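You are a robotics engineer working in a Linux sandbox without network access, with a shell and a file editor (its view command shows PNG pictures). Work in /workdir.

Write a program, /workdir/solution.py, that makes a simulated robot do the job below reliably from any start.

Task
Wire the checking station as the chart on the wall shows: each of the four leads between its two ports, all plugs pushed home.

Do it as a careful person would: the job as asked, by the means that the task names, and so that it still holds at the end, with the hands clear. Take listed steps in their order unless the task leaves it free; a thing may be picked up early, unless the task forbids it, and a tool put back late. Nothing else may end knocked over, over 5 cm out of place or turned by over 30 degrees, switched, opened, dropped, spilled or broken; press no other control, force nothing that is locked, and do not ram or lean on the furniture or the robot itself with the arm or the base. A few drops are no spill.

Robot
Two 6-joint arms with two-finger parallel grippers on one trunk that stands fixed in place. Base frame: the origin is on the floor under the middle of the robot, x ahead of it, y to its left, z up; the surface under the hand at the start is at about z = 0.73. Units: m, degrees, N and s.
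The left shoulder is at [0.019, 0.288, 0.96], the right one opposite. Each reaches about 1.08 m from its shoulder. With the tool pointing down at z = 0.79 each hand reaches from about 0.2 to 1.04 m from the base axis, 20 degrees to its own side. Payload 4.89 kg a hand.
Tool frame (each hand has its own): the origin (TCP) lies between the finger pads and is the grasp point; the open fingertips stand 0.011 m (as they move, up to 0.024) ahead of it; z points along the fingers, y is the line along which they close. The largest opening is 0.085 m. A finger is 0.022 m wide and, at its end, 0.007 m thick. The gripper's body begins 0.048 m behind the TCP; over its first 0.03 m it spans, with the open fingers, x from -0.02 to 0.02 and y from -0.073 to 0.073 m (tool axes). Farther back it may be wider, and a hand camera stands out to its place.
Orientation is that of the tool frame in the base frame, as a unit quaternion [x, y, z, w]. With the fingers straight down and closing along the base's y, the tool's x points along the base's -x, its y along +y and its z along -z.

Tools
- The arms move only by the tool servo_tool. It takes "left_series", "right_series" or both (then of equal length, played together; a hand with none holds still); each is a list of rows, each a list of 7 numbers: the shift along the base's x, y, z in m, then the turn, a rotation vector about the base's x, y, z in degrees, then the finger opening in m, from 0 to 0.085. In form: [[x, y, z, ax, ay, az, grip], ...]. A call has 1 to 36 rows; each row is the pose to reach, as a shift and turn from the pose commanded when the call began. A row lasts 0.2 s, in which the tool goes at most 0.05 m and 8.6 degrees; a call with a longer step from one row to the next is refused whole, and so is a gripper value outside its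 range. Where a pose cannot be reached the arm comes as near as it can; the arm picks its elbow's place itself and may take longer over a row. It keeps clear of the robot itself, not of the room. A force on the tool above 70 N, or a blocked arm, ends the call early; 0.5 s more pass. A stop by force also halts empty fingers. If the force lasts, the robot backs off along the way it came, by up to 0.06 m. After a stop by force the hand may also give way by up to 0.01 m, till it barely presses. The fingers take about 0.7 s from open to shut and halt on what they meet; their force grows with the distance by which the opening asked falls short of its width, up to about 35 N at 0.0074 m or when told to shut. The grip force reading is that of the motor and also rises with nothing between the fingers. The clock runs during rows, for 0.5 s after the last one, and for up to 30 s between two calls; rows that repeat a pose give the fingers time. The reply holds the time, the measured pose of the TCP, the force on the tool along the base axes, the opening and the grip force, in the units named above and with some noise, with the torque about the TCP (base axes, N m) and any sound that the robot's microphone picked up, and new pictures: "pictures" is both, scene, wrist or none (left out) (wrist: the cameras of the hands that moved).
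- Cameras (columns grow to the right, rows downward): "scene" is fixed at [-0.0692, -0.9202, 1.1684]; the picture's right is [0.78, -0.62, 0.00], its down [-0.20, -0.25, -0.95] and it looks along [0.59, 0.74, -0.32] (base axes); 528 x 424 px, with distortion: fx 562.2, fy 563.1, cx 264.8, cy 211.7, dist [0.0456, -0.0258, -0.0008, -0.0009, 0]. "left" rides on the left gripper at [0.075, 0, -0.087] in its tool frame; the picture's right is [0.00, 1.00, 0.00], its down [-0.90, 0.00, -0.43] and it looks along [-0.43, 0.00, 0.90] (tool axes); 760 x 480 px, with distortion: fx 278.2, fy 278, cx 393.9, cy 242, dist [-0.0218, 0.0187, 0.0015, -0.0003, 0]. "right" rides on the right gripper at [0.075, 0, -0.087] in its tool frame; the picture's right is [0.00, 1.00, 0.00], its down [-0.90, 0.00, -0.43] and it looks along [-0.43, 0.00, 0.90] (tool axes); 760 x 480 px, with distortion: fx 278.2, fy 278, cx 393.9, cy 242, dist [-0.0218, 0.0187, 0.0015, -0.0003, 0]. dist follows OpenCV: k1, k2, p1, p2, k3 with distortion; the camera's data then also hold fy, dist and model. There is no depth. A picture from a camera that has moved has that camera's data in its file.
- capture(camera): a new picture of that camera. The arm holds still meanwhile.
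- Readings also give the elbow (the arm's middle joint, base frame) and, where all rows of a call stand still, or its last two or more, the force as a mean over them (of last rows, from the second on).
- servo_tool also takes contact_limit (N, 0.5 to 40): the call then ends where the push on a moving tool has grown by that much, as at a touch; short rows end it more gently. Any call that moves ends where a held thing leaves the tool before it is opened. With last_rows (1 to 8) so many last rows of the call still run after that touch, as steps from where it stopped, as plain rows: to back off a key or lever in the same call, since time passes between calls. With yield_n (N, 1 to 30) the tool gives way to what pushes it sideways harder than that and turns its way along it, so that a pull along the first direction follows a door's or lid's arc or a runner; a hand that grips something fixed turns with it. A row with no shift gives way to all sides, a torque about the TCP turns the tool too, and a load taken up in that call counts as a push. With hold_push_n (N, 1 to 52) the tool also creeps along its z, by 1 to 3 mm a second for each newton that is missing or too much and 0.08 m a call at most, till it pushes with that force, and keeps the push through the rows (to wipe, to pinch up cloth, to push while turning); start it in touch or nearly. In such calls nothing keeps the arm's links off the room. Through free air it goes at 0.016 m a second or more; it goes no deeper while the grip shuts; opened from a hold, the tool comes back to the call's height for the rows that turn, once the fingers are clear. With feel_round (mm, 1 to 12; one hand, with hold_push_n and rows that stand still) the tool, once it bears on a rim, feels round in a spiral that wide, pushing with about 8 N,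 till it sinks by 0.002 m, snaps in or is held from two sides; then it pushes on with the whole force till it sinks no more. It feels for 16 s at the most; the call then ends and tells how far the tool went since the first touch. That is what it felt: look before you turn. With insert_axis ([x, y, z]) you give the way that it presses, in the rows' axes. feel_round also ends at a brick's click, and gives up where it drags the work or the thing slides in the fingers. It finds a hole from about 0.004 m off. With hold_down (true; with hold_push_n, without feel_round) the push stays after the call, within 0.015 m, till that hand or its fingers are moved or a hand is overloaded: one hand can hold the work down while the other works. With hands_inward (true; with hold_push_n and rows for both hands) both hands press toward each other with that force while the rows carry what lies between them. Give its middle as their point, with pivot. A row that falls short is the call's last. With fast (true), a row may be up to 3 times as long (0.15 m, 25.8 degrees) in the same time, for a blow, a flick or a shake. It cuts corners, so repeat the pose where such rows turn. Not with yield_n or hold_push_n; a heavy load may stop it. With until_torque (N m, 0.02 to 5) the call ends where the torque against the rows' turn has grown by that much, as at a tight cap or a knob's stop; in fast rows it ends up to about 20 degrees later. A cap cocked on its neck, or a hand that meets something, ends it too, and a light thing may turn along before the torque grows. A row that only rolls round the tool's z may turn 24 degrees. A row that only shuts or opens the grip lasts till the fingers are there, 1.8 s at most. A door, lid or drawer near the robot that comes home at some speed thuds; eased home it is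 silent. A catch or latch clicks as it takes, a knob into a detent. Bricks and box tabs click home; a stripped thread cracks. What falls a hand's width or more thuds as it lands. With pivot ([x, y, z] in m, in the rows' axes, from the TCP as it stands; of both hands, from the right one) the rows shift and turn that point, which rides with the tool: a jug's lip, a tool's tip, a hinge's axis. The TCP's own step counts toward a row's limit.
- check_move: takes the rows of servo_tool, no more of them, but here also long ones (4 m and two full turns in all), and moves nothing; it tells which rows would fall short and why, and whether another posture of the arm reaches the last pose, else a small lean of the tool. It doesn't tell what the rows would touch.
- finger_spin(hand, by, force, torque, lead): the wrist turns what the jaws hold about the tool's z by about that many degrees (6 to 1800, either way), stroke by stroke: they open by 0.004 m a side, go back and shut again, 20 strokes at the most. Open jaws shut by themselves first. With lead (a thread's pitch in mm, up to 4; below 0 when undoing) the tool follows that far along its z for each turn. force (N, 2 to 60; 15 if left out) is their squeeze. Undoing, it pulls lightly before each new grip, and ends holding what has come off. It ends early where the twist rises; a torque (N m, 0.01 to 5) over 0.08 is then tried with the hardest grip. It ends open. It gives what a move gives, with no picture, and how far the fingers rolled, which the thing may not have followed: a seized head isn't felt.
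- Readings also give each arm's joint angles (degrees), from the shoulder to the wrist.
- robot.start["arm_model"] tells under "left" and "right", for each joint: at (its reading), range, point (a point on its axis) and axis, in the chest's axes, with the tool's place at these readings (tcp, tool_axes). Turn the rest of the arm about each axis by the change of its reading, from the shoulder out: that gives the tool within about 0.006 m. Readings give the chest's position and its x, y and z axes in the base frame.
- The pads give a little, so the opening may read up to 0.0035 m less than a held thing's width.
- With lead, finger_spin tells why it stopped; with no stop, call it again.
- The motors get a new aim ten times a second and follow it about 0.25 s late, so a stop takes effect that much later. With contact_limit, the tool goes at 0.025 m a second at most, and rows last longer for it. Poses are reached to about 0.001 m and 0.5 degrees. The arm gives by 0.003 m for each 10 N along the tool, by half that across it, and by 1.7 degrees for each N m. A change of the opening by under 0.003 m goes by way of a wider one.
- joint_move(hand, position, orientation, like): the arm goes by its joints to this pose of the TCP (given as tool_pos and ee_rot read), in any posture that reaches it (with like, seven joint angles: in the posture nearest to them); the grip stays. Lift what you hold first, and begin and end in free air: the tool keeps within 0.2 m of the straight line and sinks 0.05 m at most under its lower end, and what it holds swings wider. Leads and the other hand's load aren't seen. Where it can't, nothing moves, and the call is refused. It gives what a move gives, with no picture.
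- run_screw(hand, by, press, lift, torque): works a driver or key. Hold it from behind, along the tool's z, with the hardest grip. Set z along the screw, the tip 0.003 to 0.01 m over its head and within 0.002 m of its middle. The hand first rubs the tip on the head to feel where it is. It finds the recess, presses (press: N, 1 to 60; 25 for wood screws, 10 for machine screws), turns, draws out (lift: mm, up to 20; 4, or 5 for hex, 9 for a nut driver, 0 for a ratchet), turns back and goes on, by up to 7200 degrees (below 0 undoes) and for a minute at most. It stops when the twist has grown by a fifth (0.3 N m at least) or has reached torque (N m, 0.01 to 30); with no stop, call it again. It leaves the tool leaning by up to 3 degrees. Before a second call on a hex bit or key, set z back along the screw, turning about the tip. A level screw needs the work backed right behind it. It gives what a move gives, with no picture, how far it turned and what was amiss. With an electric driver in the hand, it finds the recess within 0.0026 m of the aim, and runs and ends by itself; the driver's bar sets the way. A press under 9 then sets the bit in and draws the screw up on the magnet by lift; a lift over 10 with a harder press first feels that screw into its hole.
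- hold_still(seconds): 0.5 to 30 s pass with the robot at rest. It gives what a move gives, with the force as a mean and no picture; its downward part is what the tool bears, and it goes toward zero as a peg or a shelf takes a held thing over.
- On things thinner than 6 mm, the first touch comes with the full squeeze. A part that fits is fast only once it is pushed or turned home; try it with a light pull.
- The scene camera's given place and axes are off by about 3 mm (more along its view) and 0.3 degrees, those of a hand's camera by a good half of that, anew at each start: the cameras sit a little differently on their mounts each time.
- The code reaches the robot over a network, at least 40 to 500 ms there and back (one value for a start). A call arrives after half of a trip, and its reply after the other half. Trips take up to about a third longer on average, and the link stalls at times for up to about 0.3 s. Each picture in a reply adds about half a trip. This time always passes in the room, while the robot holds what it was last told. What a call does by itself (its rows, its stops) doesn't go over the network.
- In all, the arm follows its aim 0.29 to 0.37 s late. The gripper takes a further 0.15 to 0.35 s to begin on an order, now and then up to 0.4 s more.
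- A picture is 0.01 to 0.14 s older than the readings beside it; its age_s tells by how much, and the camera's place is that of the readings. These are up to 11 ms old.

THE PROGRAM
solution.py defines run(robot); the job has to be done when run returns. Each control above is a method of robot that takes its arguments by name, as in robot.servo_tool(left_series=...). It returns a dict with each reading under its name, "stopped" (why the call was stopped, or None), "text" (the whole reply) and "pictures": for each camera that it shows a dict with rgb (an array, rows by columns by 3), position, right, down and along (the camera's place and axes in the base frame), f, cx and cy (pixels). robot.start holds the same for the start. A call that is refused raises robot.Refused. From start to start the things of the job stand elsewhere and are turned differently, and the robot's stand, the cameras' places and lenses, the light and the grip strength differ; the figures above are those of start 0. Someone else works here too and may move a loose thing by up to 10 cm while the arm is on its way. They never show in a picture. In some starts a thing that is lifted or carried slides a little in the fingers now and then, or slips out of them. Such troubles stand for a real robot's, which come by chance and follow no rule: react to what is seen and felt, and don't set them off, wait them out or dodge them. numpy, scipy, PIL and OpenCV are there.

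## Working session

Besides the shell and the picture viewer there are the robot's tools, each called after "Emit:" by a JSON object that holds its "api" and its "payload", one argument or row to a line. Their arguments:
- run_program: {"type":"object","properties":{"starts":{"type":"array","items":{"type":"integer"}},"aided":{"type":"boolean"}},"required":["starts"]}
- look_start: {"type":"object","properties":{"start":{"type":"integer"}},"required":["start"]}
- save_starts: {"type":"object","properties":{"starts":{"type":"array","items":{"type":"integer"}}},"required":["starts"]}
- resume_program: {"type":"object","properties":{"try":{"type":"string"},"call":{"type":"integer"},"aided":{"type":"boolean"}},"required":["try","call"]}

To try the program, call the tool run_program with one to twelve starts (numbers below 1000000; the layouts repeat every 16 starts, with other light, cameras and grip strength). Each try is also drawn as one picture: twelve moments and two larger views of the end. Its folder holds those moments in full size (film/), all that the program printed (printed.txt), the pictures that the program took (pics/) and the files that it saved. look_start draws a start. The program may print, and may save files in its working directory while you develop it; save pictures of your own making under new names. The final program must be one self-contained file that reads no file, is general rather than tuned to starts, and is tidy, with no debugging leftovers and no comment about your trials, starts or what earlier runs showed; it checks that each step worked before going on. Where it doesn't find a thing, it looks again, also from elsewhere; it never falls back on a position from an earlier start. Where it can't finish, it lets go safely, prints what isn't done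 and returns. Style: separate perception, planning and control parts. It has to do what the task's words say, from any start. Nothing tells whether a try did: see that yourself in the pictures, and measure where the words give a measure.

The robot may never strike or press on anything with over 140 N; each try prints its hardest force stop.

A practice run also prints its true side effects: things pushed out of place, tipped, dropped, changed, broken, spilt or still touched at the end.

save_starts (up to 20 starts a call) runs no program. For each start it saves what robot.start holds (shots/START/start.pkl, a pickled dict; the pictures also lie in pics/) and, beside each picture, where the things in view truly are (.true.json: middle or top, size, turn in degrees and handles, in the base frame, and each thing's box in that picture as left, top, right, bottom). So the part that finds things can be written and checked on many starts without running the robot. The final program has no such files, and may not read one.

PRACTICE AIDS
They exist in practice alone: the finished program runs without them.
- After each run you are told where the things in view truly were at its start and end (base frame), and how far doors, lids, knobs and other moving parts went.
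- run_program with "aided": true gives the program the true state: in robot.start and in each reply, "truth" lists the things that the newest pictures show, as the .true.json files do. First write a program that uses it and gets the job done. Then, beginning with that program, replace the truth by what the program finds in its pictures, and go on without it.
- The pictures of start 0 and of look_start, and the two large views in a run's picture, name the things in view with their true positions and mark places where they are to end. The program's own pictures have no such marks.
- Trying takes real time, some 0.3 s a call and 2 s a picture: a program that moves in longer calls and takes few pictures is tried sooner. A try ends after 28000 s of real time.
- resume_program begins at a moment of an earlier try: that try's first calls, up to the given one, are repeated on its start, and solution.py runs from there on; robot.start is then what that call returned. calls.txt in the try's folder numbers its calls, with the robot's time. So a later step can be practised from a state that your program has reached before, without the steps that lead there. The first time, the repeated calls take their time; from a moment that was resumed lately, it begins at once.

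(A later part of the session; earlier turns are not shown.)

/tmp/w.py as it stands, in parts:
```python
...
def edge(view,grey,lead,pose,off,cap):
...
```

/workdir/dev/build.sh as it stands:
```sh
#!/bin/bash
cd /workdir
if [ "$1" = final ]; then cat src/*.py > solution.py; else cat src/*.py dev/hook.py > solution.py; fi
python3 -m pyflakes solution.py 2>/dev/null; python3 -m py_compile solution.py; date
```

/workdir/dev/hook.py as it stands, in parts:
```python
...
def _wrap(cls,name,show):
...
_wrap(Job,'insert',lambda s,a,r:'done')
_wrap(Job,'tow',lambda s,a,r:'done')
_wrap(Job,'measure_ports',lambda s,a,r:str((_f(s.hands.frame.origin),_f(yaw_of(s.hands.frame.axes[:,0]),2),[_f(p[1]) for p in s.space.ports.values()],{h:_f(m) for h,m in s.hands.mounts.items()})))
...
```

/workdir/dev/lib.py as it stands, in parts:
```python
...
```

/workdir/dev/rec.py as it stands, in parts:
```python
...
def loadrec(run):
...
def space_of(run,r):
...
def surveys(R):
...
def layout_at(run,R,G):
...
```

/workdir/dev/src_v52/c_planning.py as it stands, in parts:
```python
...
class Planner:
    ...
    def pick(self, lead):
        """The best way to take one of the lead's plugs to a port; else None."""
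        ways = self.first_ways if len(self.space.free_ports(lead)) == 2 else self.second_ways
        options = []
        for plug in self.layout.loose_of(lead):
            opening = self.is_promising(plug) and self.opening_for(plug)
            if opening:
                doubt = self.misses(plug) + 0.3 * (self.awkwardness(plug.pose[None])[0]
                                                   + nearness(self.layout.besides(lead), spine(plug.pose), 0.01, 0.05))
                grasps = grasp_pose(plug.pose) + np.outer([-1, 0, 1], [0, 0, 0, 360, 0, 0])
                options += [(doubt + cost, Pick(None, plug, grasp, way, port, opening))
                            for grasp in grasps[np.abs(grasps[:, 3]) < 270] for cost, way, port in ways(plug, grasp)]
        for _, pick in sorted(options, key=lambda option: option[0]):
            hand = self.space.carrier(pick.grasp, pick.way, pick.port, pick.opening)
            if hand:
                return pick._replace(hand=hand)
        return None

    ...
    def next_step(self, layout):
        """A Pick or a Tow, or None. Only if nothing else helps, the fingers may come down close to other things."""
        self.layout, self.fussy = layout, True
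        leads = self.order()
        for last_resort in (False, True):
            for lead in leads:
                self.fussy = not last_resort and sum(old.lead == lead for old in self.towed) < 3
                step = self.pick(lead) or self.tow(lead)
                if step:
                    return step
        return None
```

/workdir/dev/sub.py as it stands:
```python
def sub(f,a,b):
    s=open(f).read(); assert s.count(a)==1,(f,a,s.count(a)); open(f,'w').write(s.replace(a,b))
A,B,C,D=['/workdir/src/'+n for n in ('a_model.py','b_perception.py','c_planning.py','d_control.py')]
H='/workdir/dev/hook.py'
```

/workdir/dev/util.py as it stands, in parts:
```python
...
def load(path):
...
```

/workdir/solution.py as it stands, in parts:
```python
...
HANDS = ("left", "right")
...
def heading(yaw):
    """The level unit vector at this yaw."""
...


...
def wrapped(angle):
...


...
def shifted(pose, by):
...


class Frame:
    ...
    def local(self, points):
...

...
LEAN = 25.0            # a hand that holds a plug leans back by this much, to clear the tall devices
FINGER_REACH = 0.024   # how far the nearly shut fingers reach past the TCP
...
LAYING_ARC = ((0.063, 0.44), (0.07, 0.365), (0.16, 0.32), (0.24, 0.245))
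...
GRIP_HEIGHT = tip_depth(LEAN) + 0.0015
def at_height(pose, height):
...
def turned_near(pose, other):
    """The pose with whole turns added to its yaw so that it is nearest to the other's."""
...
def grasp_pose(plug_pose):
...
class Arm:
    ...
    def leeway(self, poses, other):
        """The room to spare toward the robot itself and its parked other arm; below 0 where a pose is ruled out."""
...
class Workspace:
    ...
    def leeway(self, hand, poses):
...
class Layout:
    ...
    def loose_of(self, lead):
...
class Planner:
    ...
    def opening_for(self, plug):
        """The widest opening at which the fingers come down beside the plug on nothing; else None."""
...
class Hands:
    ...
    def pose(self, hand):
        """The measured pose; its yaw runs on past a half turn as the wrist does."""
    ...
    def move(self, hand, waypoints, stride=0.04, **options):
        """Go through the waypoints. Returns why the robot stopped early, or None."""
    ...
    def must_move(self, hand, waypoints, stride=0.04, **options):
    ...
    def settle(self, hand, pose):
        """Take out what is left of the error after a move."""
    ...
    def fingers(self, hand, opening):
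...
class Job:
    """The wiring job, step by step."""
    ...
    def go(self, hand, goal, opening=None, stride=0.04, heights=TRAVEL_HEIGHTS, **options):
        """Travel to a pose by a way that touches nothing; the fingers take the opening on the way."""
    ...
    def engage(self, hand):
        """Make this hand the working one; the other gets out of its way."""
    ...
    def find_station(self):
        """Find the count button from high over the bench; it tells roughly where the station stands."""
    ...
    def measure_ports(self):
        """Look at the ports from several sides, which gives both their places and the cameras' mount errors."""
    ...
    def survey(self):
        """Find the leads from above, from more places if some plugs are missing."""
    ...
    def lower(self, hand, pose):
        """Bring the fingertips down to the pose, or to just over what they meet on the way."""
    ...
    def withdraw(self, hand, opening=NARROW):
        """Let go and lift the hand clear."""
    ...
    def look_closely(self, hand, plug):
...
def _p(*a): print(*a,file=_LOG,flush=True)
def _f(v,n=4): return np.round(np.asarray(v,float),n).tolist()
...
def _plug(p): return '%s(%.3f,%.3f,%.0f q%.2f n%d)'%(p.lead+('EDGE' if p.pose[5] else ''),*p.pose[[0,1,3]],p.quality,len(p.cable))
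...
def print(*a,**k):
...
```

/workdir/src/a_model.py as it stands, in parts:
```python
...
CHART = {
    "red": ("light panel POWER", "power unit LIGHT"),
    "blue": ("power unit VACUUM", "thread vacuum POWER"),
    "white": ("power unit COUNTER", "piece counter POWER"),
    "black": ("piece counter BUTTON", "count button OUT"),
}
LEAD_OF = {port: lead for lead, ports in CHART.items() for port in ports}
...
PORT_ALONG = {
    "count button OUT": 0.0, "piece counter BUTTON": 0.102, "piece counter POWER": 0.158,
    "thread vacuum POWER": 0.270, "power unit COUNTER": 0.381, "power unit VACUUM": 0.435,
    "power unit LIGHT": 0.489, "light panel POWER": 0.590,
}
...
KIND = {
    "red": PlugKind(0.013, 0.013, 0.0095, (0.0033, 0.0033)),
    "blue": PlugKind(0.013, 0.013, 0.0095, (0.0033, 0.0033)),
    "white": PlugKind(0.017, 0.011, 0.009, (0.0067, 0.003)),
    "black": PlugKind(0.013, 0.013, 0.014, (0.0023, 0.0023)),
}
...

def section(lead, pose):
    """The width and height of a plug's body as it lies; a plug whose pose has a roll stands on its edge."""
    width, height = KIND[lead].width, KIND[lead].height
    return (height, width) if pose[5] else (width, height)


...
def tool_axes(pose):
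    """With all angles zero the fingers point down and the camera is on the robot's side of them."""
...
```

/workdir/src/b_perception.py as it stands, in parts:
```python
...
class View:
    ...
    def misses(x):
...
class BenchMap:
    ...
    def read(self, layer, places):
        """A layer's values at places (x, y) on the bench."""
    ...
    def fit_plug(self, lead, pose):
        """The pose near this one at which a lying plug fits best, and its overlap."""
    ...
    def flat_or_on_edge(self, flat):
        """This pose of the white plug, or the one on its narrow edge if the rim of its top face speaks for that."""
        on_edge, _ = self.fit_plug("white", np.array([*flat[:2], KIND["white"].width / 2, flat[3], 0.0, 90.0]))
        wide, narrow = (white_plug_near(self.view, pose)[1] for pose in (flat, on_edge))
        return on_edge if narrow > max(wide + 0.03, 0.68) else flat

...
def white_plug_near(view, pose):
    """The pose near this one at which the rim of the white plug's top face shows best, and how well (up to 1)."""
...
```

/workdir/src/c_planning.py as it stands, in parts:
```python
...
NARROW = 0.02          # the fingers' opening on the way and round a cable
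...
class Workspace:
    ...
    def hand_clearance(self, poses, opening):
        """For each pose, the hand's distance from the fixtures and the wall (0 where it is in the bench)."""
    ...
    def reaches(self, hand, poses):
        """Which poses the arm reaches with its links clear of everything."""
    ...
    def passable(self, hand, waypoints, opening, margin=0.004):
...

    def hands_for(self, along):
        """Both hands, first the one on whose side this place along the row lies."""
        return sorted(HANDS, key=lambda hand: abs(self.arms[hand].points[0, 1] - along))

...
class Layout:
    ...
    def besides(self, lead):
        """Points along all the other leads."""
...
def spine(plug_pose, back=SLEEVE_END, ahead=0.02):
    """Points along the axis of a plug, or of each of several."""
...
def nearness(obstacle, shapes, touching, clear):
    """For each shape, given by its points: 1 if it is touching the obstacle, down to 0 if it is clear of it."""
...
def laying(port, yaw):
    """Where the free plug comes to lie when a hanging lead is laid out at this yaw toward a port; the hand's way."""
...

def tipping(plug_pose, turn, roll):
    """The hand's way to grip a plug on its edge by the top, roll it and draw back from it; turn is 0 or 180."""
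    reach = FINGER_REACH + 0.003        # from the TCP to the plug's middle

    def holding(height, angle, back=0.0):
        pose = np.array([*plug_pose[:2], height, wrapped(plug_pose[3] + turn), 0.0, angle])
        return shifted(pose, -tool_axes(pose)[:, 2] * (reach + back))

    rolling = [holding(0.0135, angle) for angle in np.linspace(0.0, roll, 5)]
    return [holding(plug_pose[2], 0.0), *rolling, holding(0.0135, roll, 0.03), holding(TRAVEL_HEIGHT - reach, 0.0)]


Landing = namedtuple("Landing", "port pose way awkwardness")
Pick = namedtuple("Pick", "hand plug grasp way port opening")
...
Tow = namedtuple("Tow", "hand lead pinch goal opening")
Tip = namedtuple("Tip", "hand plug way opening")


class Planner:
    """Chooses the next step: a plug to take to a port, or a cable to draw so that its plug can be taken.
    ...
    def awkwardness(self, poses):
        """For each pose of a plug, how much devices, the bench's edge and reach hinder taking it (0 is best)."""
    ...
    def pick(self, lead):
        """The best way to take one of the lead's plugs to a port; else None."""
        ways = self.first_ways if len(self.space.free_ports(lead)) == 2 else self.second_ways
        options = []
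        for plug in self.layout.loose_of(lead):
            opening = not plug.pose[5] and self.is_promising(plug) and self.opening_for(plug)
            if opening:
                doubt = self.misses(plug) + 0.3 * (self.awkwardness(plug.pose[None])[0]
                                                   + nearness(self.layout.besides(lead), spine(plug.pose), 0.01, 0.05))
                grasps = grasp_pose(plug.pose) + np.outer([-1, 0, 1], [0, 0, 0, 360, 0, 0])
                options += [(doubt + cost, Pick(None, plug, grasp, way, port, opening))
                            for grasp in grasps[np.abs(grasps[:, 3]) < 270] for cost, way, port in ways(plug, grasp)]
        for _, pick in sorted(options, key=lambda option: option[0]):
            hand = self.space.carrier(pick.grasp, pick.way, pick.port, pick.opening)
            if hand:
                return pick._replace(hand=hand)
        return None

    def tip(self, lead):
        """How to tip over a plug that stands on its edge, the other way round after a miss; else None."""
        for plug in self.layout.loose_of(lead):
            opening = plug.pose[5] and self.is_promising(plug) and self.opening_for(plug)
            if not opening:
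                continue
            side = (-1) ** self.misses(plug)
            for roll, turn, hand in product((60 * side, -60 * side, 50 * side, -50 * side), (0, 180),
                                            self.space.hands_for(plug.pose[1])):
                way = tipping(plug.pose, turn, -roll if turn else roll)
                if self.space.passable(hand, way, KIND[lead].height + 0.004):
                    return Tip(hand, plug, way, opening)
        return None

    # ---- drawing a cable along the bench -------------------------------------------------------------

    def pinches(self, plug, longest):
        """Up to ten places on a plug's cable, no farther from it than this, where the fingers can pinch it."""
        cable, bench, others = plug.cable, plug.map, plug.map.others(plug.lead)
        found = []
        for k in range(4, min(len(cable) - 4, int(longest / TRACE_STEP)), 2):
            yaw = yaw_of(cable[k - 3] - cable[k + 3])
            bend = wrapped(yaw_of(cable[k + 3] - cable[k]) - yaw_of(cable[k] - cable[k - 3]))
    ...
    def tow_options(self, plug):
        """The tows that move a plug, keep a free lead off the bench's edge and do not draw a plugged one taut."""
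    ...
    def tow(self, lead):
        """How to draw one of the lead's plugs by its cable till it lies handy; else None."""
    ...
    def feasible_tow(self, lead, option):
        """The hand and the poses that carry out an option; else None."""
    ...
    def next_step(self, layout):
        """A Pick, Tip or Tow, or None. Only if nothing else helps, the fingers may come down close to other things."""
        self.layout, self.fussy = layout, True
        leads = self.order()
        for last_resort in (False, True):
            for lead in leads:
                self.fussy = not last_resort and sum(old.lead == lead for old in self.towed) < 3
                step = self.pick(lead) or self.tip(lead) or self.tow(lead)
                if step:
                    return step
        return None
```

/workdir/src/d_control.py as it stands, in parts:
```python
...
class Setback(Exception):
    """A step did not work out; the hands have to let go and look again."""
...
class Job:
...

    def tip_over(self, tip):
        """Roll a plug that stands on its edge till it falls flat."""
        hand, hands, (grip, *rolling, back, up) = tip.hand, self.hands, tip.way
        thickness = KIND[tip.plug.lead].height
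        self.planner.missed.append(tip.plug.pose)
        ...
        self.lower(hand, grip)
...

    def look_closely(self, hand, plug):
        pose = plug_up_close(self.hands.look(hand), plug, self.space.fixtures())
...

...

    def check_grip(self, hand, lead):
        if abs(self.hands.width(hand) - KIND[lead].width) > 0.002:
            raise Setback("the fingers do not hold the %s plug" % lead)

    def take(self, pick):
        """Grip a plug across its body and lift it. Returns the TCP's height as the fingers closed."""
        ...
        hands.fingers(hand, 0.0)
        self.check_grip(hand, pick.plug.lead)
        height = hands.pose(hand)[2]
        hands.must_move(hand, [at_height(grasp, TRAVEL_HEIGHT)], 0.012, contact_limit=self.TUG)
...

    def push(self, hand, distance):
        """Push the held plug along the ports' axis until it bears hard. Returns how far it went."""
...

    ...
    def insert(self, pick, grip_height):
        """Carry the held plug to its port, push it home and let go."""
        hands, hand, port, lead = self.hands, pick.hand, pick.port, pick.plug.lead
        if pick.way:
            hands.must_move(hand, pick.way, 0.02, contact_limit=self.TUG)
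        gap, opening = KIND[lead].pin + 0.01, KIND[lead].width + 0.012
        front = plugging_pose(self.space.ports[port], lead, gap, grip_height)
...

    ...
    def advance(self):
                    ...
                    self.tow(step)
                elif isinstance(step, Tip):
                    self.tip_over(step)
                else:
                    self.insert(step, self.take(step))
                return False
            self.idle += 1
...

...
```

Emit:
{"api": "resume_program", "payload": {
  "try": "026_start177",
  "call": 428,
  "aided": true
}}

```text
start 177: the program ran to its end; ended at 2021 s after 385 calls; force stops 3, the hardest at 98 N; side effects: red lead a on the floor; red lead b on the floor; picture: runs/027_start177/film.png
truly, at the start (base frame, m): red lead middle [0.44, 0.096, 0.733]; red lead plug middle [0.428, 0.271, 0.736], turned 5.0 degrees; red lead plug middle [0.459, -0.079, 0.736], turned -175.0 degrees; blue lead middle [0.389, 0.201, 0.733]; blue lead plug middle [0.401, 0.377, 0.736], turned -3.0 degrees; blue lead plug middle [0.385, 0.026, 0.736], turned 177.0 degrees; white lead middle [0.354, -0.35, 0.732]; white lead plug middle [0.381, -0.177, 0.735], turned -8.0 degrees; white lead plug middle [0.334, -0.525, 0.735], turned 172.0 degrees; black lead middle [0.464, -0.384, 0.733]; black lead plug middle [0.486, -0.208, 0.736], turned -6.0 degrees; black lead plug middle [0.449, -0.562, 0.736], turned 174.0 degrees
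truly, at the end (base frame, m): red lead plug middle [0.027, 0.35, 0.009], turned -52.0 degrees; blue lead middle [0.409, -0.079, 0.75]; blue lead plug middle [0.49, -0.16, 0.773], turned -90.0 degrees; blue lead plug middle [0.491, 0.005, 0.772], turned -88.0 degrees; white lead middle [0.41, -0.161, 0.753]; white lead plug middle [0.49, -0.271, 0.771], turned 90.0 degrees; white lead plug middle [0.49, -0.049, 0.771], turned 90.0 degrees; black lead middle [0.419, -0.414, 0.769]; black lead plug middle [0.493, -0.328, 0.771], turned 90.0 degrees; black lead plug middle [0.493, -0.43, 0.772], turned 94.0 degrees
Not done: no plug in power unit LIGHT, light panel POWER
TLP!Pff<-7>f<-13>!TP!TTT?P?!N!NN 239MB
```

```bash
cd /workdir; export OMP_NUM_THREADS=1; grep -v '^   #\|truth' runs/027_start177/log.txt | cut -c1-230; grep -n 'stopped' runs/027_start177/log.txt | grep -v "contact_limit': 17" | cut -c1-260; python3 dev/seq.py 027_start177; head -5 runs/027_start177/calls.txt; wc -l runs/027_start177/calls.txt
```

```text
survey (2.5s) white(-0.148,0.268,8 q0.67 n84) white(-0.183,0.057,-16 q0.44 n84)
next_step (4.1s) T right white [-0.188, 0.266, -1.997, 0.0] -> [-0.188, 0.346, -69.26]
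tow (0.0s) done
survey (2.6s) white(-0.214,0.108,308 q0.80 n84) white(-0.157,0.330,330 q0.66 n78)
next_step (0.1s) LICK right white(-0.157,0.330,330 q0.66 n78) -> piece counter POWER open 0.029 cost 0 [-0.18, 0.36, -70.0] over []
look_closely (0.1s) white(-0.158,0.330,332 q0.66 n78)
take (0.1s) 0.0286
offer (0.1s) lean 25 HOME
insert (0.1s) done
survey (2.7s) white(-0.203,0.385,94 q0.70 n84)
next_step (0.1s) PICK right white(-0.203,0.385,94 q0.70 n84) -> power unit COUNTER open 0.029 cost 0  over []
look_closely (0.1s) white(-0.204,0.382,99 q0.70 n84)
take (0.1s) 0.0278
offer (0.1s) lean 25 HOME
insert (0.1s) done
inspect (0.5s) doubt {'count button OUT': 2.0, 'piece counter BUTTON': 2.0, 'power unit LIGHT': 2.0, 'light panel POWER': 2.0}
SETBACK in press_home no plug sticks in count button OUT
survey (1.9s) black(-0.061,-0.069,311 q0.70 n84)
next_step (0.0s) PICK right black(-0.061,-0.069,311 q0.70 n84) -> count button OUT open 0.025 cost 0  over []
look_closely (0.1s) black(-0.062,-0.069,312 q0.70 n84)
take (0.1s) 0.0289
offer (0.1s) lean 25 BINDS
offer (0.1s) lean 18 BINDS
offer (0.1s) lean 12 MISSES
SETBACK in insert the black plug did not go into its port
survey (2.4s) black(-0.098,-0.003,-12 q0.70 n84)
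next_step (1.5s) T right black [-0.138, 0.006, -22.334, 0.0] -> [-0.138, -0.124, 79.823]
tow (0.1s) done
survey (2.2s) black(-0.096,-0.105,44 q0.79 n84)
next_step (0.1s) PICK right black(-0.096,-0.105,44 q0.79 n84) -> count button OUT open 0.025 cost 0  over []
look_closely (0.1s) black(-0.097,-0.107,44 q0.79 n84)
take (0.2s) 0.0288
offer (0.1s) lean 25 HOME
insert (0.1s) done
inspect (0.6s) doubt {'piece counter BUTTON': 2.0, 'power unit LIGHT': 2.0, 'light panel POWER': 2.0}
SETBACK in press_home no plug sticks in piece counter BUTTON
survey (3.0s) black(-0.312,0.224,143 q1.00 n84)
next_step (1.2s) T right black [-0.201, 0.12, 134.666, 12.0] -> [-0.081, 0.07, 134.666]
tow (0.1s) done
survey (2.3s) black(-0.153,0.260,108 q0.59 n76)
next_step (0.4s) T right black [-0.103, 0.06, 87.166, 0.0] -> [-0.103, -0.04, 87.166]
tow (0.0s) done
survey (2.0s) black(-0.164,0.178,90 q0.48 n83)
next_step (0.5s) T right black [-0.107, -0.007, 84.164, 0.0] -> [-0.076, -0.081, 84.164] NOT FUSSY
tow (0.1s) done
survey (2.1s) black(-0.179,0.118,108 q0.55 n84)
next_step (0.1s) PICK right black(-0.179,0.118,108 q0.55 n84) -> piece counter BUTTON open 0.025 cost 0  over [] NOT FUSSY
look_closely (0.1s) black(-0.180,0.116,110 q0.55 n84)
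take (0.1s) 0.0281
offer (0.1s) lean 25 HOME
insert (0.1s) done
inspect (0.5s) doubt {'power unit LIGHT': 2.0, 'light panel POWER': 2.0}
SETBACK in press_home no plug sticks in power unit LIGHT
next_step (0.0s) NONE
inspect (0.5s) doubt {'light panel POWER': 2.0}
SETBACK in press_home no plug sticks in light panel POWER
next_step (0.0s) NONE
inspect (0.4s) doubt {}
next_step (0.0s) NONE
inspect (0.4s) doubt {}
134:   #107 t1422 r [-0.0316, -0.0001, 0.0674] [0.1, 23.3, -0.0] F[-7.1, 0.7, 2.5] w0.0128 {'hold_push_n': 16, 'feel_round': 5} stopped in row 4 (right hand): it sank and bears again, or is held from two sides; the commanded pose is now t ['the right tool went
144:   #115 t1449 r [-0.0266, -0.0001, 0.0751] [-0.5, 9.6, 0.5] F[-9.2, -0.1, 0.6] w0.0128 {'hold_push_n': 16, 'feel_round': 5} stopped in row 4 (right hand): it sank and bears again, or is held from two sides; the commanded pose is now t ['the right tool went
161:   #128 t1487 r [-0.1103, -0.0026, 0.0338] [0.0, 12.1, 0.1] F[0.2, -0.3, 1.3] w0.0128 {'contact_limit': 4} stopped in row 10 (right hand): the force on the tool changed by as much as was asked; the commanded pose now  
1 4.7 s servo_tool
2 6.8 s servo_tool
3 6.9 s capture
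4 9.2 s servo_tool
5 9.4 s capture
813 runs/027_start177/calls.txt
```

View /tmp/a.png

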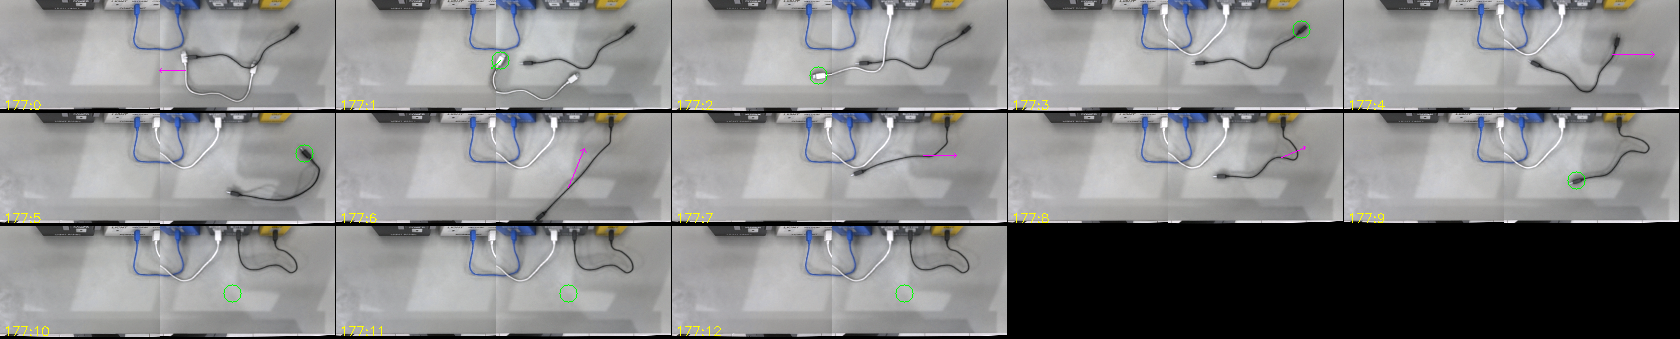

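```bash
cd /workdir; cat > dev/exp_edge.py <<'E'

def _white(s,tag):
    r=s.hands.robot.capture(camera='scene')
    _p('REL',tag,[(_f(s.hands.frame.local(t['centre']),3),t['tilt'],t['foot_top_z'][1]) for t in r.get('truth',[]) if t['name'].startswith('white') and 'plug' in t['name']])
def _grab(s,plug):
    P=s.planner; P.fussy=False; op=P.opening_for(plug) or .025; g=grasp_pose(plug.pose); H=s.hands
    hand=max(HANDS,key=lambda h:s.space.leeway(h,g[None])[0]); s.engage(hand)
    s.go(hand,at_height(g,.076),op); g=turned_near(grasp_pose(s.look_closely(hand,plug)),g); s.lower(hand,g); H.fingers(hand,0.0)
    H.must_move(hand,[at_height(g,.088)],.012); return hand,g
def _relay(s,plug,twist,y0):
    hand,g=_grab(s,plug); H=s.hands; side=1 if wrapped(g[3])>0 else -1; yaw=side*90; x=-.15
    y=y0-side*.17
    H.must_move(hand,[np.array([x,g[1]-side*.2,.44,g[3],LEAN,0])],.03)
    H.must_move(hand,[np.array([x,y+side*far,z,yaw-side*twist,LEAN,0]) for far,z in (*[(f-.05*bool(twist),z) for f,z in LAYING_ARC],(.3,.14),(.335,.05))],.012)
    H.move(hand,[at_height(H.pose(hand),GRIP_HEIGHT+.001)],.005,contact_limit=4); s.withdraw(hand,.029)
def _sweep(s,plug,side,tip,rise):
    H=s.hands; yaw=wrapped(plug.pose[3]); yaw=yaw if abs(yaw)<=90 else wrapped(yaw+180); u=heading(yaw+90)*side
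    a=np.array([*plug.pose[:2],FINGER_REACH+tip,yaw,0,0]); a=shifted(a,u*.008)
    hand=max(HANDS,key=lambda h:s.space.leeway(h,a[None])[0]); s.engage(hand)
    s.go(hand,at_height(a,.076),.036); H.must_move(hand,[a],.01); H.settle(hand,a)
    b=shifted(a,u*.005); c=shifted(b,u*.010+[0,0,rise]); d=shifted(c,u*.010)
    H.must_move(hand,[b,c,d],.002); H.must_move(hand,[at_height(d,.088)],.02)
def _wire(s):
    s.find_station(); s.measure_ports(); H=s.hands; P=s.planner
    def look():
        P.layout=L=s.survey(); _white(s,'now'); _p('REL seen',[_plug(p) for p in L.loose_of('white')]); return L.loose_of('white')
    W=look(); y0=.3
    best=lambda W:max(W,key=lambda p:max(s.space.leeway(h,grasp_pose(p.pose)[None])[0] for h in HANDS))
    ys=np.vstack([c for l,c in P.layout.courses.items() if l!='white'])
    y0=np.mean([p.pose[1] for p in W])
    _relay(s,best(W),90,y0); W=look()
    for k in range(4):
        E=[p for p in W if p.pose[5]]
        if not E:
            _relay(s,best(W),90,y0)
        elif len(E)==1 and k==0:
            _relay(s,E[0],0,y0)
        else:
            _p('REL sweep',_plug(E[0])); _sweep(s,E[0],(-1)**k,.009,.005)
        W=look()
    return False
Job.wire=_wire
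_S['steps']=[]
E
dev/build.sh; cat dev/exp_edge.py >> solution.py; python3 - <<'E'
import pickle,glob,json
for s in range(16):
    f=glob.glob('/workdir/shots/%d/**/*scene*.true.json'%s,recursive=True)
    if not f: continue
    T=json.load(open(f[0])); T=T if isinstance(T,list) else T.get('things',T)
    print(s,[(t['name'][:3],[round(v,2) for v in t['centre'][:2]]) for t in T if t['name'].endswith('lead')],[round(t['centre'][0],2) for t in T if 'button' in t['name']][:1])
E
```

```text
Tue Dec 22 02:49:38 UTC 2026
0 [('red', [0.51, 0.1]), ('blu', [0.53, 0.01]), ('whi', [0.42, -0.35]), ('bla', [0.38, -0.24])] []
1 [('red', [0.44, 0.1]), ('blu', [0.39, 0.2]), ('whi', [0.35, -0.35]), ('bla', [0.46, -0.38])] []
2 [('red', [0.66, 0.26]), ('blu', [0.62, 0.21]), ('whi', [0.65, -0.23]), ('bla', [0.5, -0.21])] []
3 [('red', [0.56, 0.28]), ('blu', [0.43, 0.09]), ('whi', [0.56, -0.17]), ('bla', [0.54, -0.29])] []
4 [('red', [0.64, 0.32]), ('blu', [0.45, 0.13]), ('whi', [0.55, -0.21]), ('bla', [0.62, -0.29])] []
5 [('red', [0.49, 0.25]), ('blu', [0.35, 0.2]), ('whi', [0.47, -0.17]), ('bla', [0.52, -0.28])] []
6 [('red', [0.5, 0.26]), ('blu', [0.35, 0.15]), ('whi', [0.28, -0.25]), ('bla', [0.45, -0.28])] []
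7 [('red', [0.61, 0.15]), ('blu', [0.52, 0.19]), ('whi', [0.55, -0.34]), ('bla', [0.55, -0.2])] []
8 [('red', [0.57, 0.24]), ('blu', [0.51, 0.32]), ('whi', [0.47, -0.21]), ('bla', [0.48, -0.21])] []
9 [('red', [0.61, 0.28]), ('blu', [0.51, 0.19]), ('whi', [0.57, -0.12]), ('bla', [0.62, -0.15])] []
10 [('red', [0.37, 0.2]), ('blu', [0.37, 0.13]), ('whi', [0.3, -0.29]), ('bla', [0.47, -0.3])] []
11 [('red', [0.55, 0.27]), ('blu', [0.51, 0.17]), ('whi', [0.43, -0.29]), ('bla', [0.51, -0.3])] []
12 [('red', [0.61, 0.13]), ('blu', [0.55, 0.16]), ('whi', [0.55, -0.37]), ('bla', [0.61, -0.34])] []
13 [('red', [0.53, 0.17]), ('blu', [0.47, 0.26]), ('whi', [0.48, -0.22]), ('bla', [0.42, -0.12])] []
14 [('red', [0.57, 0.27]), ('blu', [0.4, 0.15]), ('whi', [0.42, -0.16]), ('bla', [0.55, -0.29])] []
15 [('red', [0.49, 0.17]), ('blu', [0.52, 0.35]), ('whi', [0.55, -0.16]), ('bla', [0.48, -0.09])] []
```

Emit:
{"api": "run_program", "payload": {
  "starts": [4,12],
  "aided": true
}}

```text
start 4: the program ran to its end; ended at 113 s after 40 calls; force stops 0; side effects: none; picture: runs/028_start4/film.png
truly, at the start (base frame, m): red lead middle [0.637, 0.32, 0.733]; red lead plug middle [0.678, 0.492, 0.736], turned -15.0 degrees; red lead plug middle [0.61, 0.146, 0.736], turned 169.0 degrees; blue lead middle [0.447, 0.126, 0.733]; blue lead plug middle [0.461, 0.301, 0.736], turned -3.0 degrees; blue lead plug middle [0.441, -0.05, 0.736], turned 177.0 degrees; white lead middle [0.554, -0.21, 0.732]; white lead plug middle [0.562, -0.035, 0.735], turned -1.0 degrees; white lead plug middle [0.553, -0.386, 0.735], turned 179.0 degrees; black lead middle [0.622, -0.287, 0.733]; black lead plug middle [0.593, -0.112, 0.736], turned 11.0 degrees; black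 lead plug middle [0.659, -0.462, 0.736], turned -169.0 degrees
truly, at the end (base frame, m): red lead middle [0.637, 0.32, 0.733]; red lead plug middle [0.678, 0.492, 0.736], turned -15.0 degrees; red lead plug middle [0.61, 0.146, 0.736], turned 169.0 degrees; blue lead middle [0.447, 0.126, 0.733]; blue lead plug middle [0.461, 0.301, 0.736], turned -3.0 degrees; blue lead plug middle [0.441, -0.05, 0.736], turned 177.0 degrees; white lead middle [0.517, -0.122, 0.732]; white lead plug middle [0.52, 0.052, 0.735], turned 0.0 degrees; white lead plug middle [0.536, -0.295, 0.735], turned -171.0 degrees; black lead middle [0.622, -0.287, 0.733]; black lead plug middle [0.593, -0.112, 0.736], turned 11.0 degrees; black lead plug middle [0.659, -0.462, 0.736], turned -169.0 degrees
Stopped: the arm fell short
Not done: no plug in count button OUT, piece counter BUTTON, piece counter POWER, thread vacuum POWER, power unit COUNTER, power unit VACUUM, power unit LIGHT, light panel POWER
 172MB

start 12: the program ran to its end; ended at 300 s after 122 calls; force stops 0; side effects: none; picture: runs/028_start12/film.png
truly, at the start (base frame, m): red lead middle [0.61, 0.129, 0.733]; red lead plug middle [0.652, 0.3, 0.736], turned -10.0 degrees; red lead plug middle [0.567, -0.043, 0.736], turned 165.0 degrees; blue lead middle [0.554, 0.156, 0.734]; blue lead plug middle [0.504, 0.324, 0.736], turned 15.0 degrees; blue lead plug middle [0.62, -0.005, 0.737], turned -161.0 degrees; white lead middle [0.548, -0.37, 0.732]; white lead plug middle [0.508, -0.199, 0.735], turned 15.0 degrees; white lead plug middle [0.596, -0.539, 0.735], turned -166.0 degrees; black lead middle [0.609, -0.345, 0.733]; black lead plug middle [0.591, -0.168, 0.736], turned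 7.0 degrees; black lead plug middle [0.635, -0.521, 0.736], turned -173.0 degrees
truly, at the end (base frame, m): red lead middle [0.61, 0.129, 0.733]; red lead plug middle [0.652, 0.3, 0.736], turned -10.0 degrees; red lead plug middle [0.567, -0.043, 0.736], turned 165.0 degrees; blue lead middle [0.554, 0.156, 0.734]; blue lead plug middle [0.504, 0.324, 0.736], turned 15.0 degrees; blue lead plug middle [0.62, -0.005, 0.737], turned -161.0 degrees; white lead middle [0.425, -0.417, 0.734]; white lead plug middle [0.442, -0.258, 0.735], turned -14.0 degrees; white lead plug middle [0.52, -0.534, 0.738], turned -112.0 degrees; black lead middle [0.609, -0.345, 0.733]; black lead plug middle [0.591, -0.168, 0.736], turned 7.0 degrees; black lead plug middle [0.635, -0.521, 0.736], turned -173.0 degrees
Not done: no plug in count button OUT, piece counter BUTTON, piece counter POWER, thread vacuum POWER, power unit COUNTER, power unit VACUUM, power unit LIGHT, light panel POWER
 207MB
```

```bash
cd /workdir; grep -h 'REL\|SETBACK' runs/028_start4/log.txt runs/028_start12/log.txt | cut -c1-200; python3 dev/seq.py 028_start12
```

```text
REL now [([-0.093, 0.295, 0.005], 90, 0.741), ([-0.101, -0.056, 0.005], 90, 0.741)]
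REL seen ['white(-0.102,-0.057,271 q0.75 n84)', 'white(-0.094,0.294,86 q0.67 n84)']
REL now [([-0.147, 0.232, 0.005], 90, 0.741), ([-0.059, -0.108, 0.005], 90, 0.741)]
REL seen ['white(-0.059,-0.110,286 q0.74 n84)', 'white(-0.146,0.231,105 q0.45 n84)']
REL now [([-0.2, 0.18, 0.005], 90, 0.741), ([-0.134, -0.104, 0.006], 86, 0.744)]
REL seen ['white(-0.133,-0.104,-23 q0.72 n84)', 'white(-0.200,0.182,76 q0.59 n9)']
REL now [([-0.211, 0.17, 0.005], 90, 0.741), ([-0.136, -0.103, 0.007], 83, 0.745)]
REL seen ['white(-0.210,0.170,73 q0.60 n84)', 'white(-0.135,-0.104,-16 q0.72 n84)']
REL now [([-0.213, 0.171, 0.005], 90, 0.741), ([-0.136, -0.103, 0.008], 81, 0.747)]
REL seen ['white(-0.135,-0.105,-16 q0.73 n84)', 'white(-0.212,0.173,80 q0.61 n4)']
REL now [([-0.213, 0.171, 0.005], 90, 0.741), ([-0.137, -0.104, 0.008], 80, 0.747)]
REL seen ['white(-0.136,-0.105,-17 q0.72 n84)', 'white(-0.212,0.173,76 q0.61 n7)']
REL now [([-0.213, 0.173, 0.005], 90, 0.741), ([-0.135, -0.103, 0.008], 79, 0.748)]
REL seen ['white(-0.211,0.174,76 q0.62 n84)', 'white(-0.134,-0.105,-17 q0.72 n84)']
```

View /tmp/a.png

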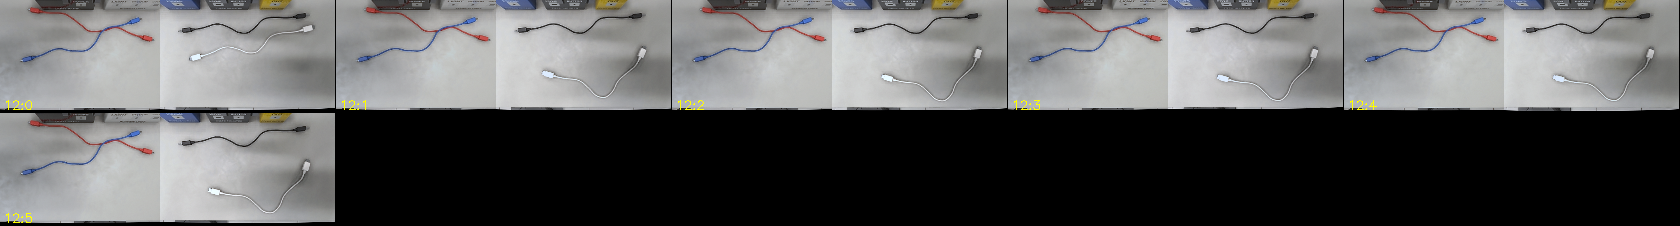

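```bash
cd /workdir; export OMP_NUM_THREADS=1; cat > /tmp/e.py <<'E'
exec(open('/workdir/dev/sub.py').read())
import re
def cut(f,a,b):
    s=open(f).read(); i=s.index(a); j=s.index(b,i); open(f,'w').write(s[:i]+s[j:])
cut(C,'def tipping(','Landing = namedtuple(')
cut(C,'    def tip(self, lead):','    # ---- drawing a cable')
cut(D,'    def tip_over(self, tip):','    def look_closely')
sub(C,'Tip = namedtuple("Tip", "hand plug way opening")\n','')
sub(C,'self.pick(lead) or self.tip(lead) or self.tow(lead)','self.pick(lead) or self.tow(lead)')
sub(C,'A Pick, Tip or Tow, or None.','A Pick or a Tow, or None.')
sub(C,'opening = not plug.pose[5] and self.is_promising','opening = self.is_promising')
sub(C,'''                doubt = self.misses(plug) + 0.3 * (self.awkwardness(plug.pose[None])[0]
                                                   + nearness(self.layout.besides(lead), spine(plug.pose), 0.01, 0.05))
''','''                crowded = nearness(self.layout.besides(lead), spine(plug.pose), 0.01, 0.05)
                doubt = self.misses(plug) + on_edge(plug.pose) + 0.3 * (self.awkwardness(plug.pose[None])[0] + crowded)
''')
sub(A,'''def section(lead, pose):
    """The width and height of a plug's body as it lies; a plug whose pose has a roll stands on its edge."""
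    width, height = KIND[lead].width, KIND[lead].height
    return (height, width) if pose[5] else (width, height)
''','''def on_edge(plug_pose):
    """Whether a plug stands on its narrow edge, as the flat white one may after a fall."""
    return bool(plug_pose[5] == 90.0)


def section(lead, plug_pose):
    """The width and height of a plug's body as it lies."""
    width, height = KIND[lead].width, KIND[lead].height
    return (height, width) if on_edge(plug_pose) else (width, height)
''')
sub(B,'''        on_edge, _ = self.fit_plug("white", np.array([*flat[:2], KIND["white"].width / 2, flat[3], 0.0, 90.0]))
        wide, narrow = (white_plug_near(self.view, pose)[1] for pose in (flat, on_edge))
        return on_edge if''','''        standing, _ = self.fit_plug("white", np.array([*flat[:2], KIND["white"].width / 2, flat[3], 0.0, 90.0]))
        wide, narrow = (white_plug_near(self.view, pose)[1] for pose in (flat, standing))
        return standing if''')
sub(C,'''    def hands_for(self, along):''','''    def way_to_tip(self, hand, pose, along):
        """A way on which the hand rolls far over, sinks to the bench near this place, draws back and rises; or None."""
        for roll, x, yaw, aside in product((60, 50), (-0.11, -0.08, -0.15), (0.0, 30.0, -30.0), (0.0, 0.05, -0.05)):
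            for side in (1, -1):
                low = np.array([x, along + aside, 0.04, yaw, LEAN, side * roll])
                back = shifted(low, -0.035 * tool_axes(low)[:, 2])
                way = [at_height(low, 0.11), low, back, np.array([*back[:2], 0.11, yaw, LEAN, 0.0])]
                if self.reaches(hand, low[None])[0] and self.passable(hand, [pose, *way], NARROW):
                    return way
        return None

    def hands_for(self, along):''')
sub(D,'''                elif isinstance(step, Tip):
                    self.tip_over(step)
                else:
                    self.insert(step, self.take(step))
''','''                elif on_edge(step.plug.pose):
                    self.take(step)
                    self.tip_over(step)
                else:
                    self.insert(step, self.take(step))
''')
sub(D,'''    def check_grip(self, hand, lead):
        if abs(self.hands.width(hand) - KIND[lead].width) > 0.002:
''','''    def check_grip(self, hand, lead, width=None):
        if abs(self.hands.width(hand) - (width or KIND[lead].width)) > 0.002:
''')
sub(D,'''        self.check_grip(hand, pick.plug.lead)
''','''        self.check_grip(hand, pick.plug.lead, section(pick.plug.lead, pick.plug.pose)[0])
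''')
sub(D,'''    def push(self, hand, distance):''','''    def lay_out(self, pick):
        if pick.way:
            self.hands.must_move(pick.hand, pick.way, 0.02, contact_limit=self.TUG)

    def tip_over(self, pick):
        """Let go with a rolled hand of a plug that was gripped on its edge, so that its lead comes to lie flat."""
        hands, hand = self.hands, pick.hand
        self.lay_out(pick)
        way = self.space.way_to_tip(hand, hands.pose(hand), self.space.ports[pick.port][1])
        if way is None:
            raise Setback("no room to tip the %s plug over" % pick.plug.lead)
        hands.must_move(hand, way[:2], 0.01, contact_limit=self.TUG)
        hands.fingers(hand, NARROW)
        hands.must_move(hand, way[2:], 0.01)

    def push(self, hand, distance):''')
sub(D,'''        if pick.way:
            hands.must_move(hand, pick.way, 0.02, contact_limit=self.TUG)
        gap, opening''','''        self.lay_out(pick)
        gap, opening''')
s=open(H).read(); s=re.sub(r"    elif isinstance\(r,Tip\).*\n","",s); s=s.replace("_wrap(Job,'tow',","_wrap(Job,'tip_over',lambda s,a,r:_S['steps'].append('R') or 'done')\n_wrap(Job,'tow',"); open(H,'w').write(s)
E
python3 /tmp/e.py
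cat > /tmp/q.py <<'E'
exec(open('/workdir/dev/rec.py').read())
np.set_printoptions(suppress=True,precision=3,linewidth=200)
for run,g in (('026_start177',1),('026_start177',17),('026_start182',4),('026_start182',11)):
    R=loadrec(run); G=surveys(R)[g]; space,L=layout_at(run,R,G); P=Planner(space); P.layout=L
    t=time.time(); st=P.pick('white') or P.tow('white'); print(type(st).__name__,st and (st.hand,st.grasp if isinstance(st,Pick) else (st.pinch,st.goal)),round(time.time()-t,1))
for run in ('026_start177','026_start182','026_start160','026_start165','028_start12','026_start186'):
    R=loadrec(run); space=space_of(run,R[-1]); space.seated={p for p in PORT_ALONG if LEAD_OF[p]!='white'}; print(run,R[-1]['origin'])
    for port,side in zip(CHART['white'],(1,-1)):
        for hand in HANDS:
            t=time.time(); pose=laying(space.ports[port],side*75)[1][-1]; w=space.way_to_tip(hand,pose,space.ports[port][1]); print('   ',port,hand,space.reaches(hand,pose[None]),w and w[1],round(time.time()-t,1))
E
python3 /tmp/q.py
```

```text
Tow ('right', (array([  -0.178,    0.031,    0.027, -117.   ,   12.   ,    0.   ]), array([ -0.122,  -0.025,   0.027, -59.277,  12.   ,   0.   ]))) 6.4
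Tow ('right', (array([  -0.18 ,    0.081,    0.027, -113.166,   12.   ,    0.   ]), array([ -0.137,   0.123,   0.027, -25.048,  12.   ,   0.   ]))) 7.0
NoneType None 4.6
NoneType None 4.6
026_start177 [ 0.505 -0.43   0.73 ]
    power unit COUNTER left [ True] [-0.11   0.431  0.04   0.    25.    60.   ] 0.0
    power unit COUNTER right [ True] [ -0.11    0.381   0.04    0.     25.    -60.   ] 0.0
    piece counter POWER left [ True] None 0.7
    piece counter POWER right [ True] [ -0.11    0.158   0.04    0.     25.    -60.   ] 0.0
026_start182 [ 0.504 -0.38   0.73 ]
    power unit COUNTER left [ True] [-0.11   0.381  0.04   0.    25.    60.   ] 0.0
    power unit COUNTER right [ True] [ -0.11    0.381   0.04    0.     25.    -60.   ] 0.0
    piece counter POWER left [ True] [ -0.08    0.208   0.04  -30.     25.    -50.   ] 0.6
    piece counter POWER right [ True] [ -0.11    0.158   0.04    0.     25.    -60.   ] 0.0
026_start160 [ 0.555 -0.43   0.73 ]
    power unit COUNTER left [ True] [-0.11   0.381  0.04   0.    25.    60.   ] 0.0
    power unit COUNTER right [ True] [ -0.11    0.381   0.04    0.     25.    -60.   ] 0.0
    piece counter POWER left [ True] None 0.7
    piece counter POWER right [ True] [ -0.11    0.158   0.04    0.     25.    -60.   ] 0.0
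026_start165 [ 0.555 -0.33   0.73 ]
    power unit COUNTER left [ True] [-0.11   0.381  0.04   0.    25.    60.   ] 0.0
    power unit COUNTER right [ True] [ -0.11    0.381   0.04    0.     25.    -60.   ] 0.0
    piece counter POWER left [ True] [-0.08   0.208  0.04   0.    25.    60.   ] 0.2
    piece counter POWER right [ True] [ -0.11    0.158   0.04    0.     25.    -60.   ] 0.0
028_start12 [ 0.655 -0.43   0.73 ]
    power unit COUNTER left [ True] [-0.11   0.381  0.04   0.    25.    60.   ] 0.0
    power unit COUNTER right [ True] [ -0.11    0.381   0.04    0.     25.    -60.   ] 0.0
    piece counter POWER left [ True] [ -0.08    0.158   0.04  -30.     25.     60.   ] 0.3
    piece counter POWER right [ True] [-0.11   0.158  0.04   0.    25.    60.   ] 0.0
026_start186 [ 0.504 -0.38   0.73 ]
    power unit COUNTER left [ True] [-0.11   0.381  0.04   0.    25.    60.   ] 0.0
    power unit COUNTER right [ True] [ -0.11    0.381   0.04    0.     25.    -60.   ] 0.0
    piece counter POWER left [ True] [ -0.08    0.208   0.04  -30.     25.    -50.   ] 0.6
    piece counter POWER right [ True] [ -0.11    0.158   0.04    0.     25.    -60.   ] 0.0
```

```bash
cd /workdir; export OMP_NUM_THREADS=1; cat > /tmp/q.py <<'E'
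exec(open('/workdir/dev/rec.py').read())
np.set_printoptions(suppress=True,precision=3,linewidth=200)
for run,g in (('026_start182',11),):
    R=loadrec(run); G=surveys(R)[g]; space,L=layout_at(run,R,G); P=Planner(space); P.layout=L; P.fussy=False
    for p in L.loose_of('white'):
        t=time.time(); pins=P.pinches(p,.335); t=time.time()-t; O=P.tow_options(p); print(p.pose,len(pins),len(O),t)
        for q in pins: print('    ',round(q.length,3),q.poses[:,:5].ravel(),[space.leeway(h,q.poses) for h in HANDS])
        ok=[o for o in O[::3] if P.feasible_tow('white',o)]; print(len(ok),[(o.pinch.length,o.goal,round(o.turn)) for o in ok[:8]])
        for o in O[:200:20]:
            s=o.pinch.poses[-1]; e=np.array([*o.goal,s[2],s[3]+o.turn,*s[4:]]); print('      ',e,space.leeway('right',np.array([s,at_height(s,.088),e])),space.hand_clearance(e[None],.032))
E
python3 /tmp/q.py
```

```text
[-0.202  0.13   0.009 -1.     0.    90.   ] 6 159 0.15824222564697266
     0.016 [  -0.243    0.128    0.027   11.834   12.      -0.243    0.128    0.027 -168.166   12.   ] [array([-0.067,  0.018]), array([-1., -1.])]
     0.024 [  -0.25     0.126    0.027   15.166   12.      -0.25     0.126    0.027 -164.834   12.   ] [array([-0.075,  0.011]), array([-1., -1.])]
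     0.032 [  -0.258    0.124    0.027   18.5     12.      -0.258    0.124    0.027 -161.5     12.   ] [array([-0.082,  0.005]), array([-1., -1.])]
     0.04 [  -0.266    0.121    0.027   20.167   12.      -0.266    0.121    0.027 -159.833   12.   ] [array([-0.089, -0.002]), array([-1.   ,  0.003])]
     0.048 [  -0.273    0.118    0.027   22.666   25.      -0.273    0.118    0.027 -157.334   25.   ] [array([-0.1 ,  0.04]), array([-1., -1.])]
     0.056 [  -0.28     0.115    0.027   26.      25.      -0.28     0.115    0.027 -154.      25.   ] [array([-0.102,  0.035]), array([-1.   ,  0.045])]
22 [(0.016, array([-0.183,  0.128]), -1), (0.016, array([-0.2  ,  0.085]), 68), (0.016, array([-0.143,  0.128]), 2), (0.016, array([-0.15,  0.09]), 104), (0.016, array([-0.151,  0.036]), 110), (0.016, array([-0.101, -0.014]), 118), (0.024, array([-0.176,  0.095]), 80), (0.024, array([-0.18 ,  0.055]), 91)]
       [  -0.183    0.128    0.027 -168.994   12.       0.   ] [-1. -1. -1.] [0.053]
       [  -0.123    0.178    0.027 -317.417   12.       0.   ] [-1. -1. -1.] [0.056]
       [  -0.194    0.183    0.027 -270.408   12.       0.   ] [-1. -1. -1.] [0.106]
       [  -0.189    0.274    0.027 -282.619   12.       0.   ] [-1. -1. -1.] [0.095]
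       [  -0.166    0.216    0.027 -293.903   12.       0.   ] [-1. -1. -1.] [0.096]
       [ -0.195   0.05    0.027 -84.441  12.      0.   ] [ 0.003  0.029 -0.01 ] [0.101]
       [ -0.189  -0.064   0.027 -79.564  12.      0.   ] [ 0.003  0.029 -1.   ] [0.1]
       [ -0.196  -0.067   0.027 -81.837  25.      0.   ] [-1. -1. -1.] [0.104]
[-0.201 -0.016  0.009  9.5    0.    90.   ] 3 94 0.5354716777801514
     0.016 [  -0.241   -0.023    0.027    3.148   25.      -0.241   -0.023    0.027 -176.852   25.   ] [array([-0.124, -0.004]), array([-1.   ,  0.025])]
     0.024 [  -0.249   -0.023    0.027    1.166   25.      -0.249   -0.023    0.027 -178.834   25.   ] [array([-0.121, -0.011]), array([-1.   ,  0.018])]
     0.032 [  -0.257   -0.023    0.027    0.334   25.      -0.257   -0.023    0.027 -179.666   25.   ] [array([-0.117, -0.018]), array([-1.  ,  0.01])]
2 [(0.016, array([-0.181, -0.023]), 56), (0.016, array([-0.141, -0.023]), 102)]
       [  -0.181   -0.023    0.027 -121.03    25.       0.   ] [0.025 0.048 0.042] [0.07]
       [  -0.121    0.027    0.027 -305.066   25.       0.   ] [ 0.025  0.048 -1.   ] [0.041]
       [ -0.193  -0.08    0.027 -83.26   25.      0.   ] [ 0.018  0.042 -1.   ] [0.102]
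       [ -0.188  -0.171   0.027 -77.427  25.      0.   ] [ 0.018  0.042 -1.   ] [0.145]
       [ -0.165  -0.115   0.027 -64.96   25.      0.   ] [ 0.01   0.035 -1.   ] [0.1]
```

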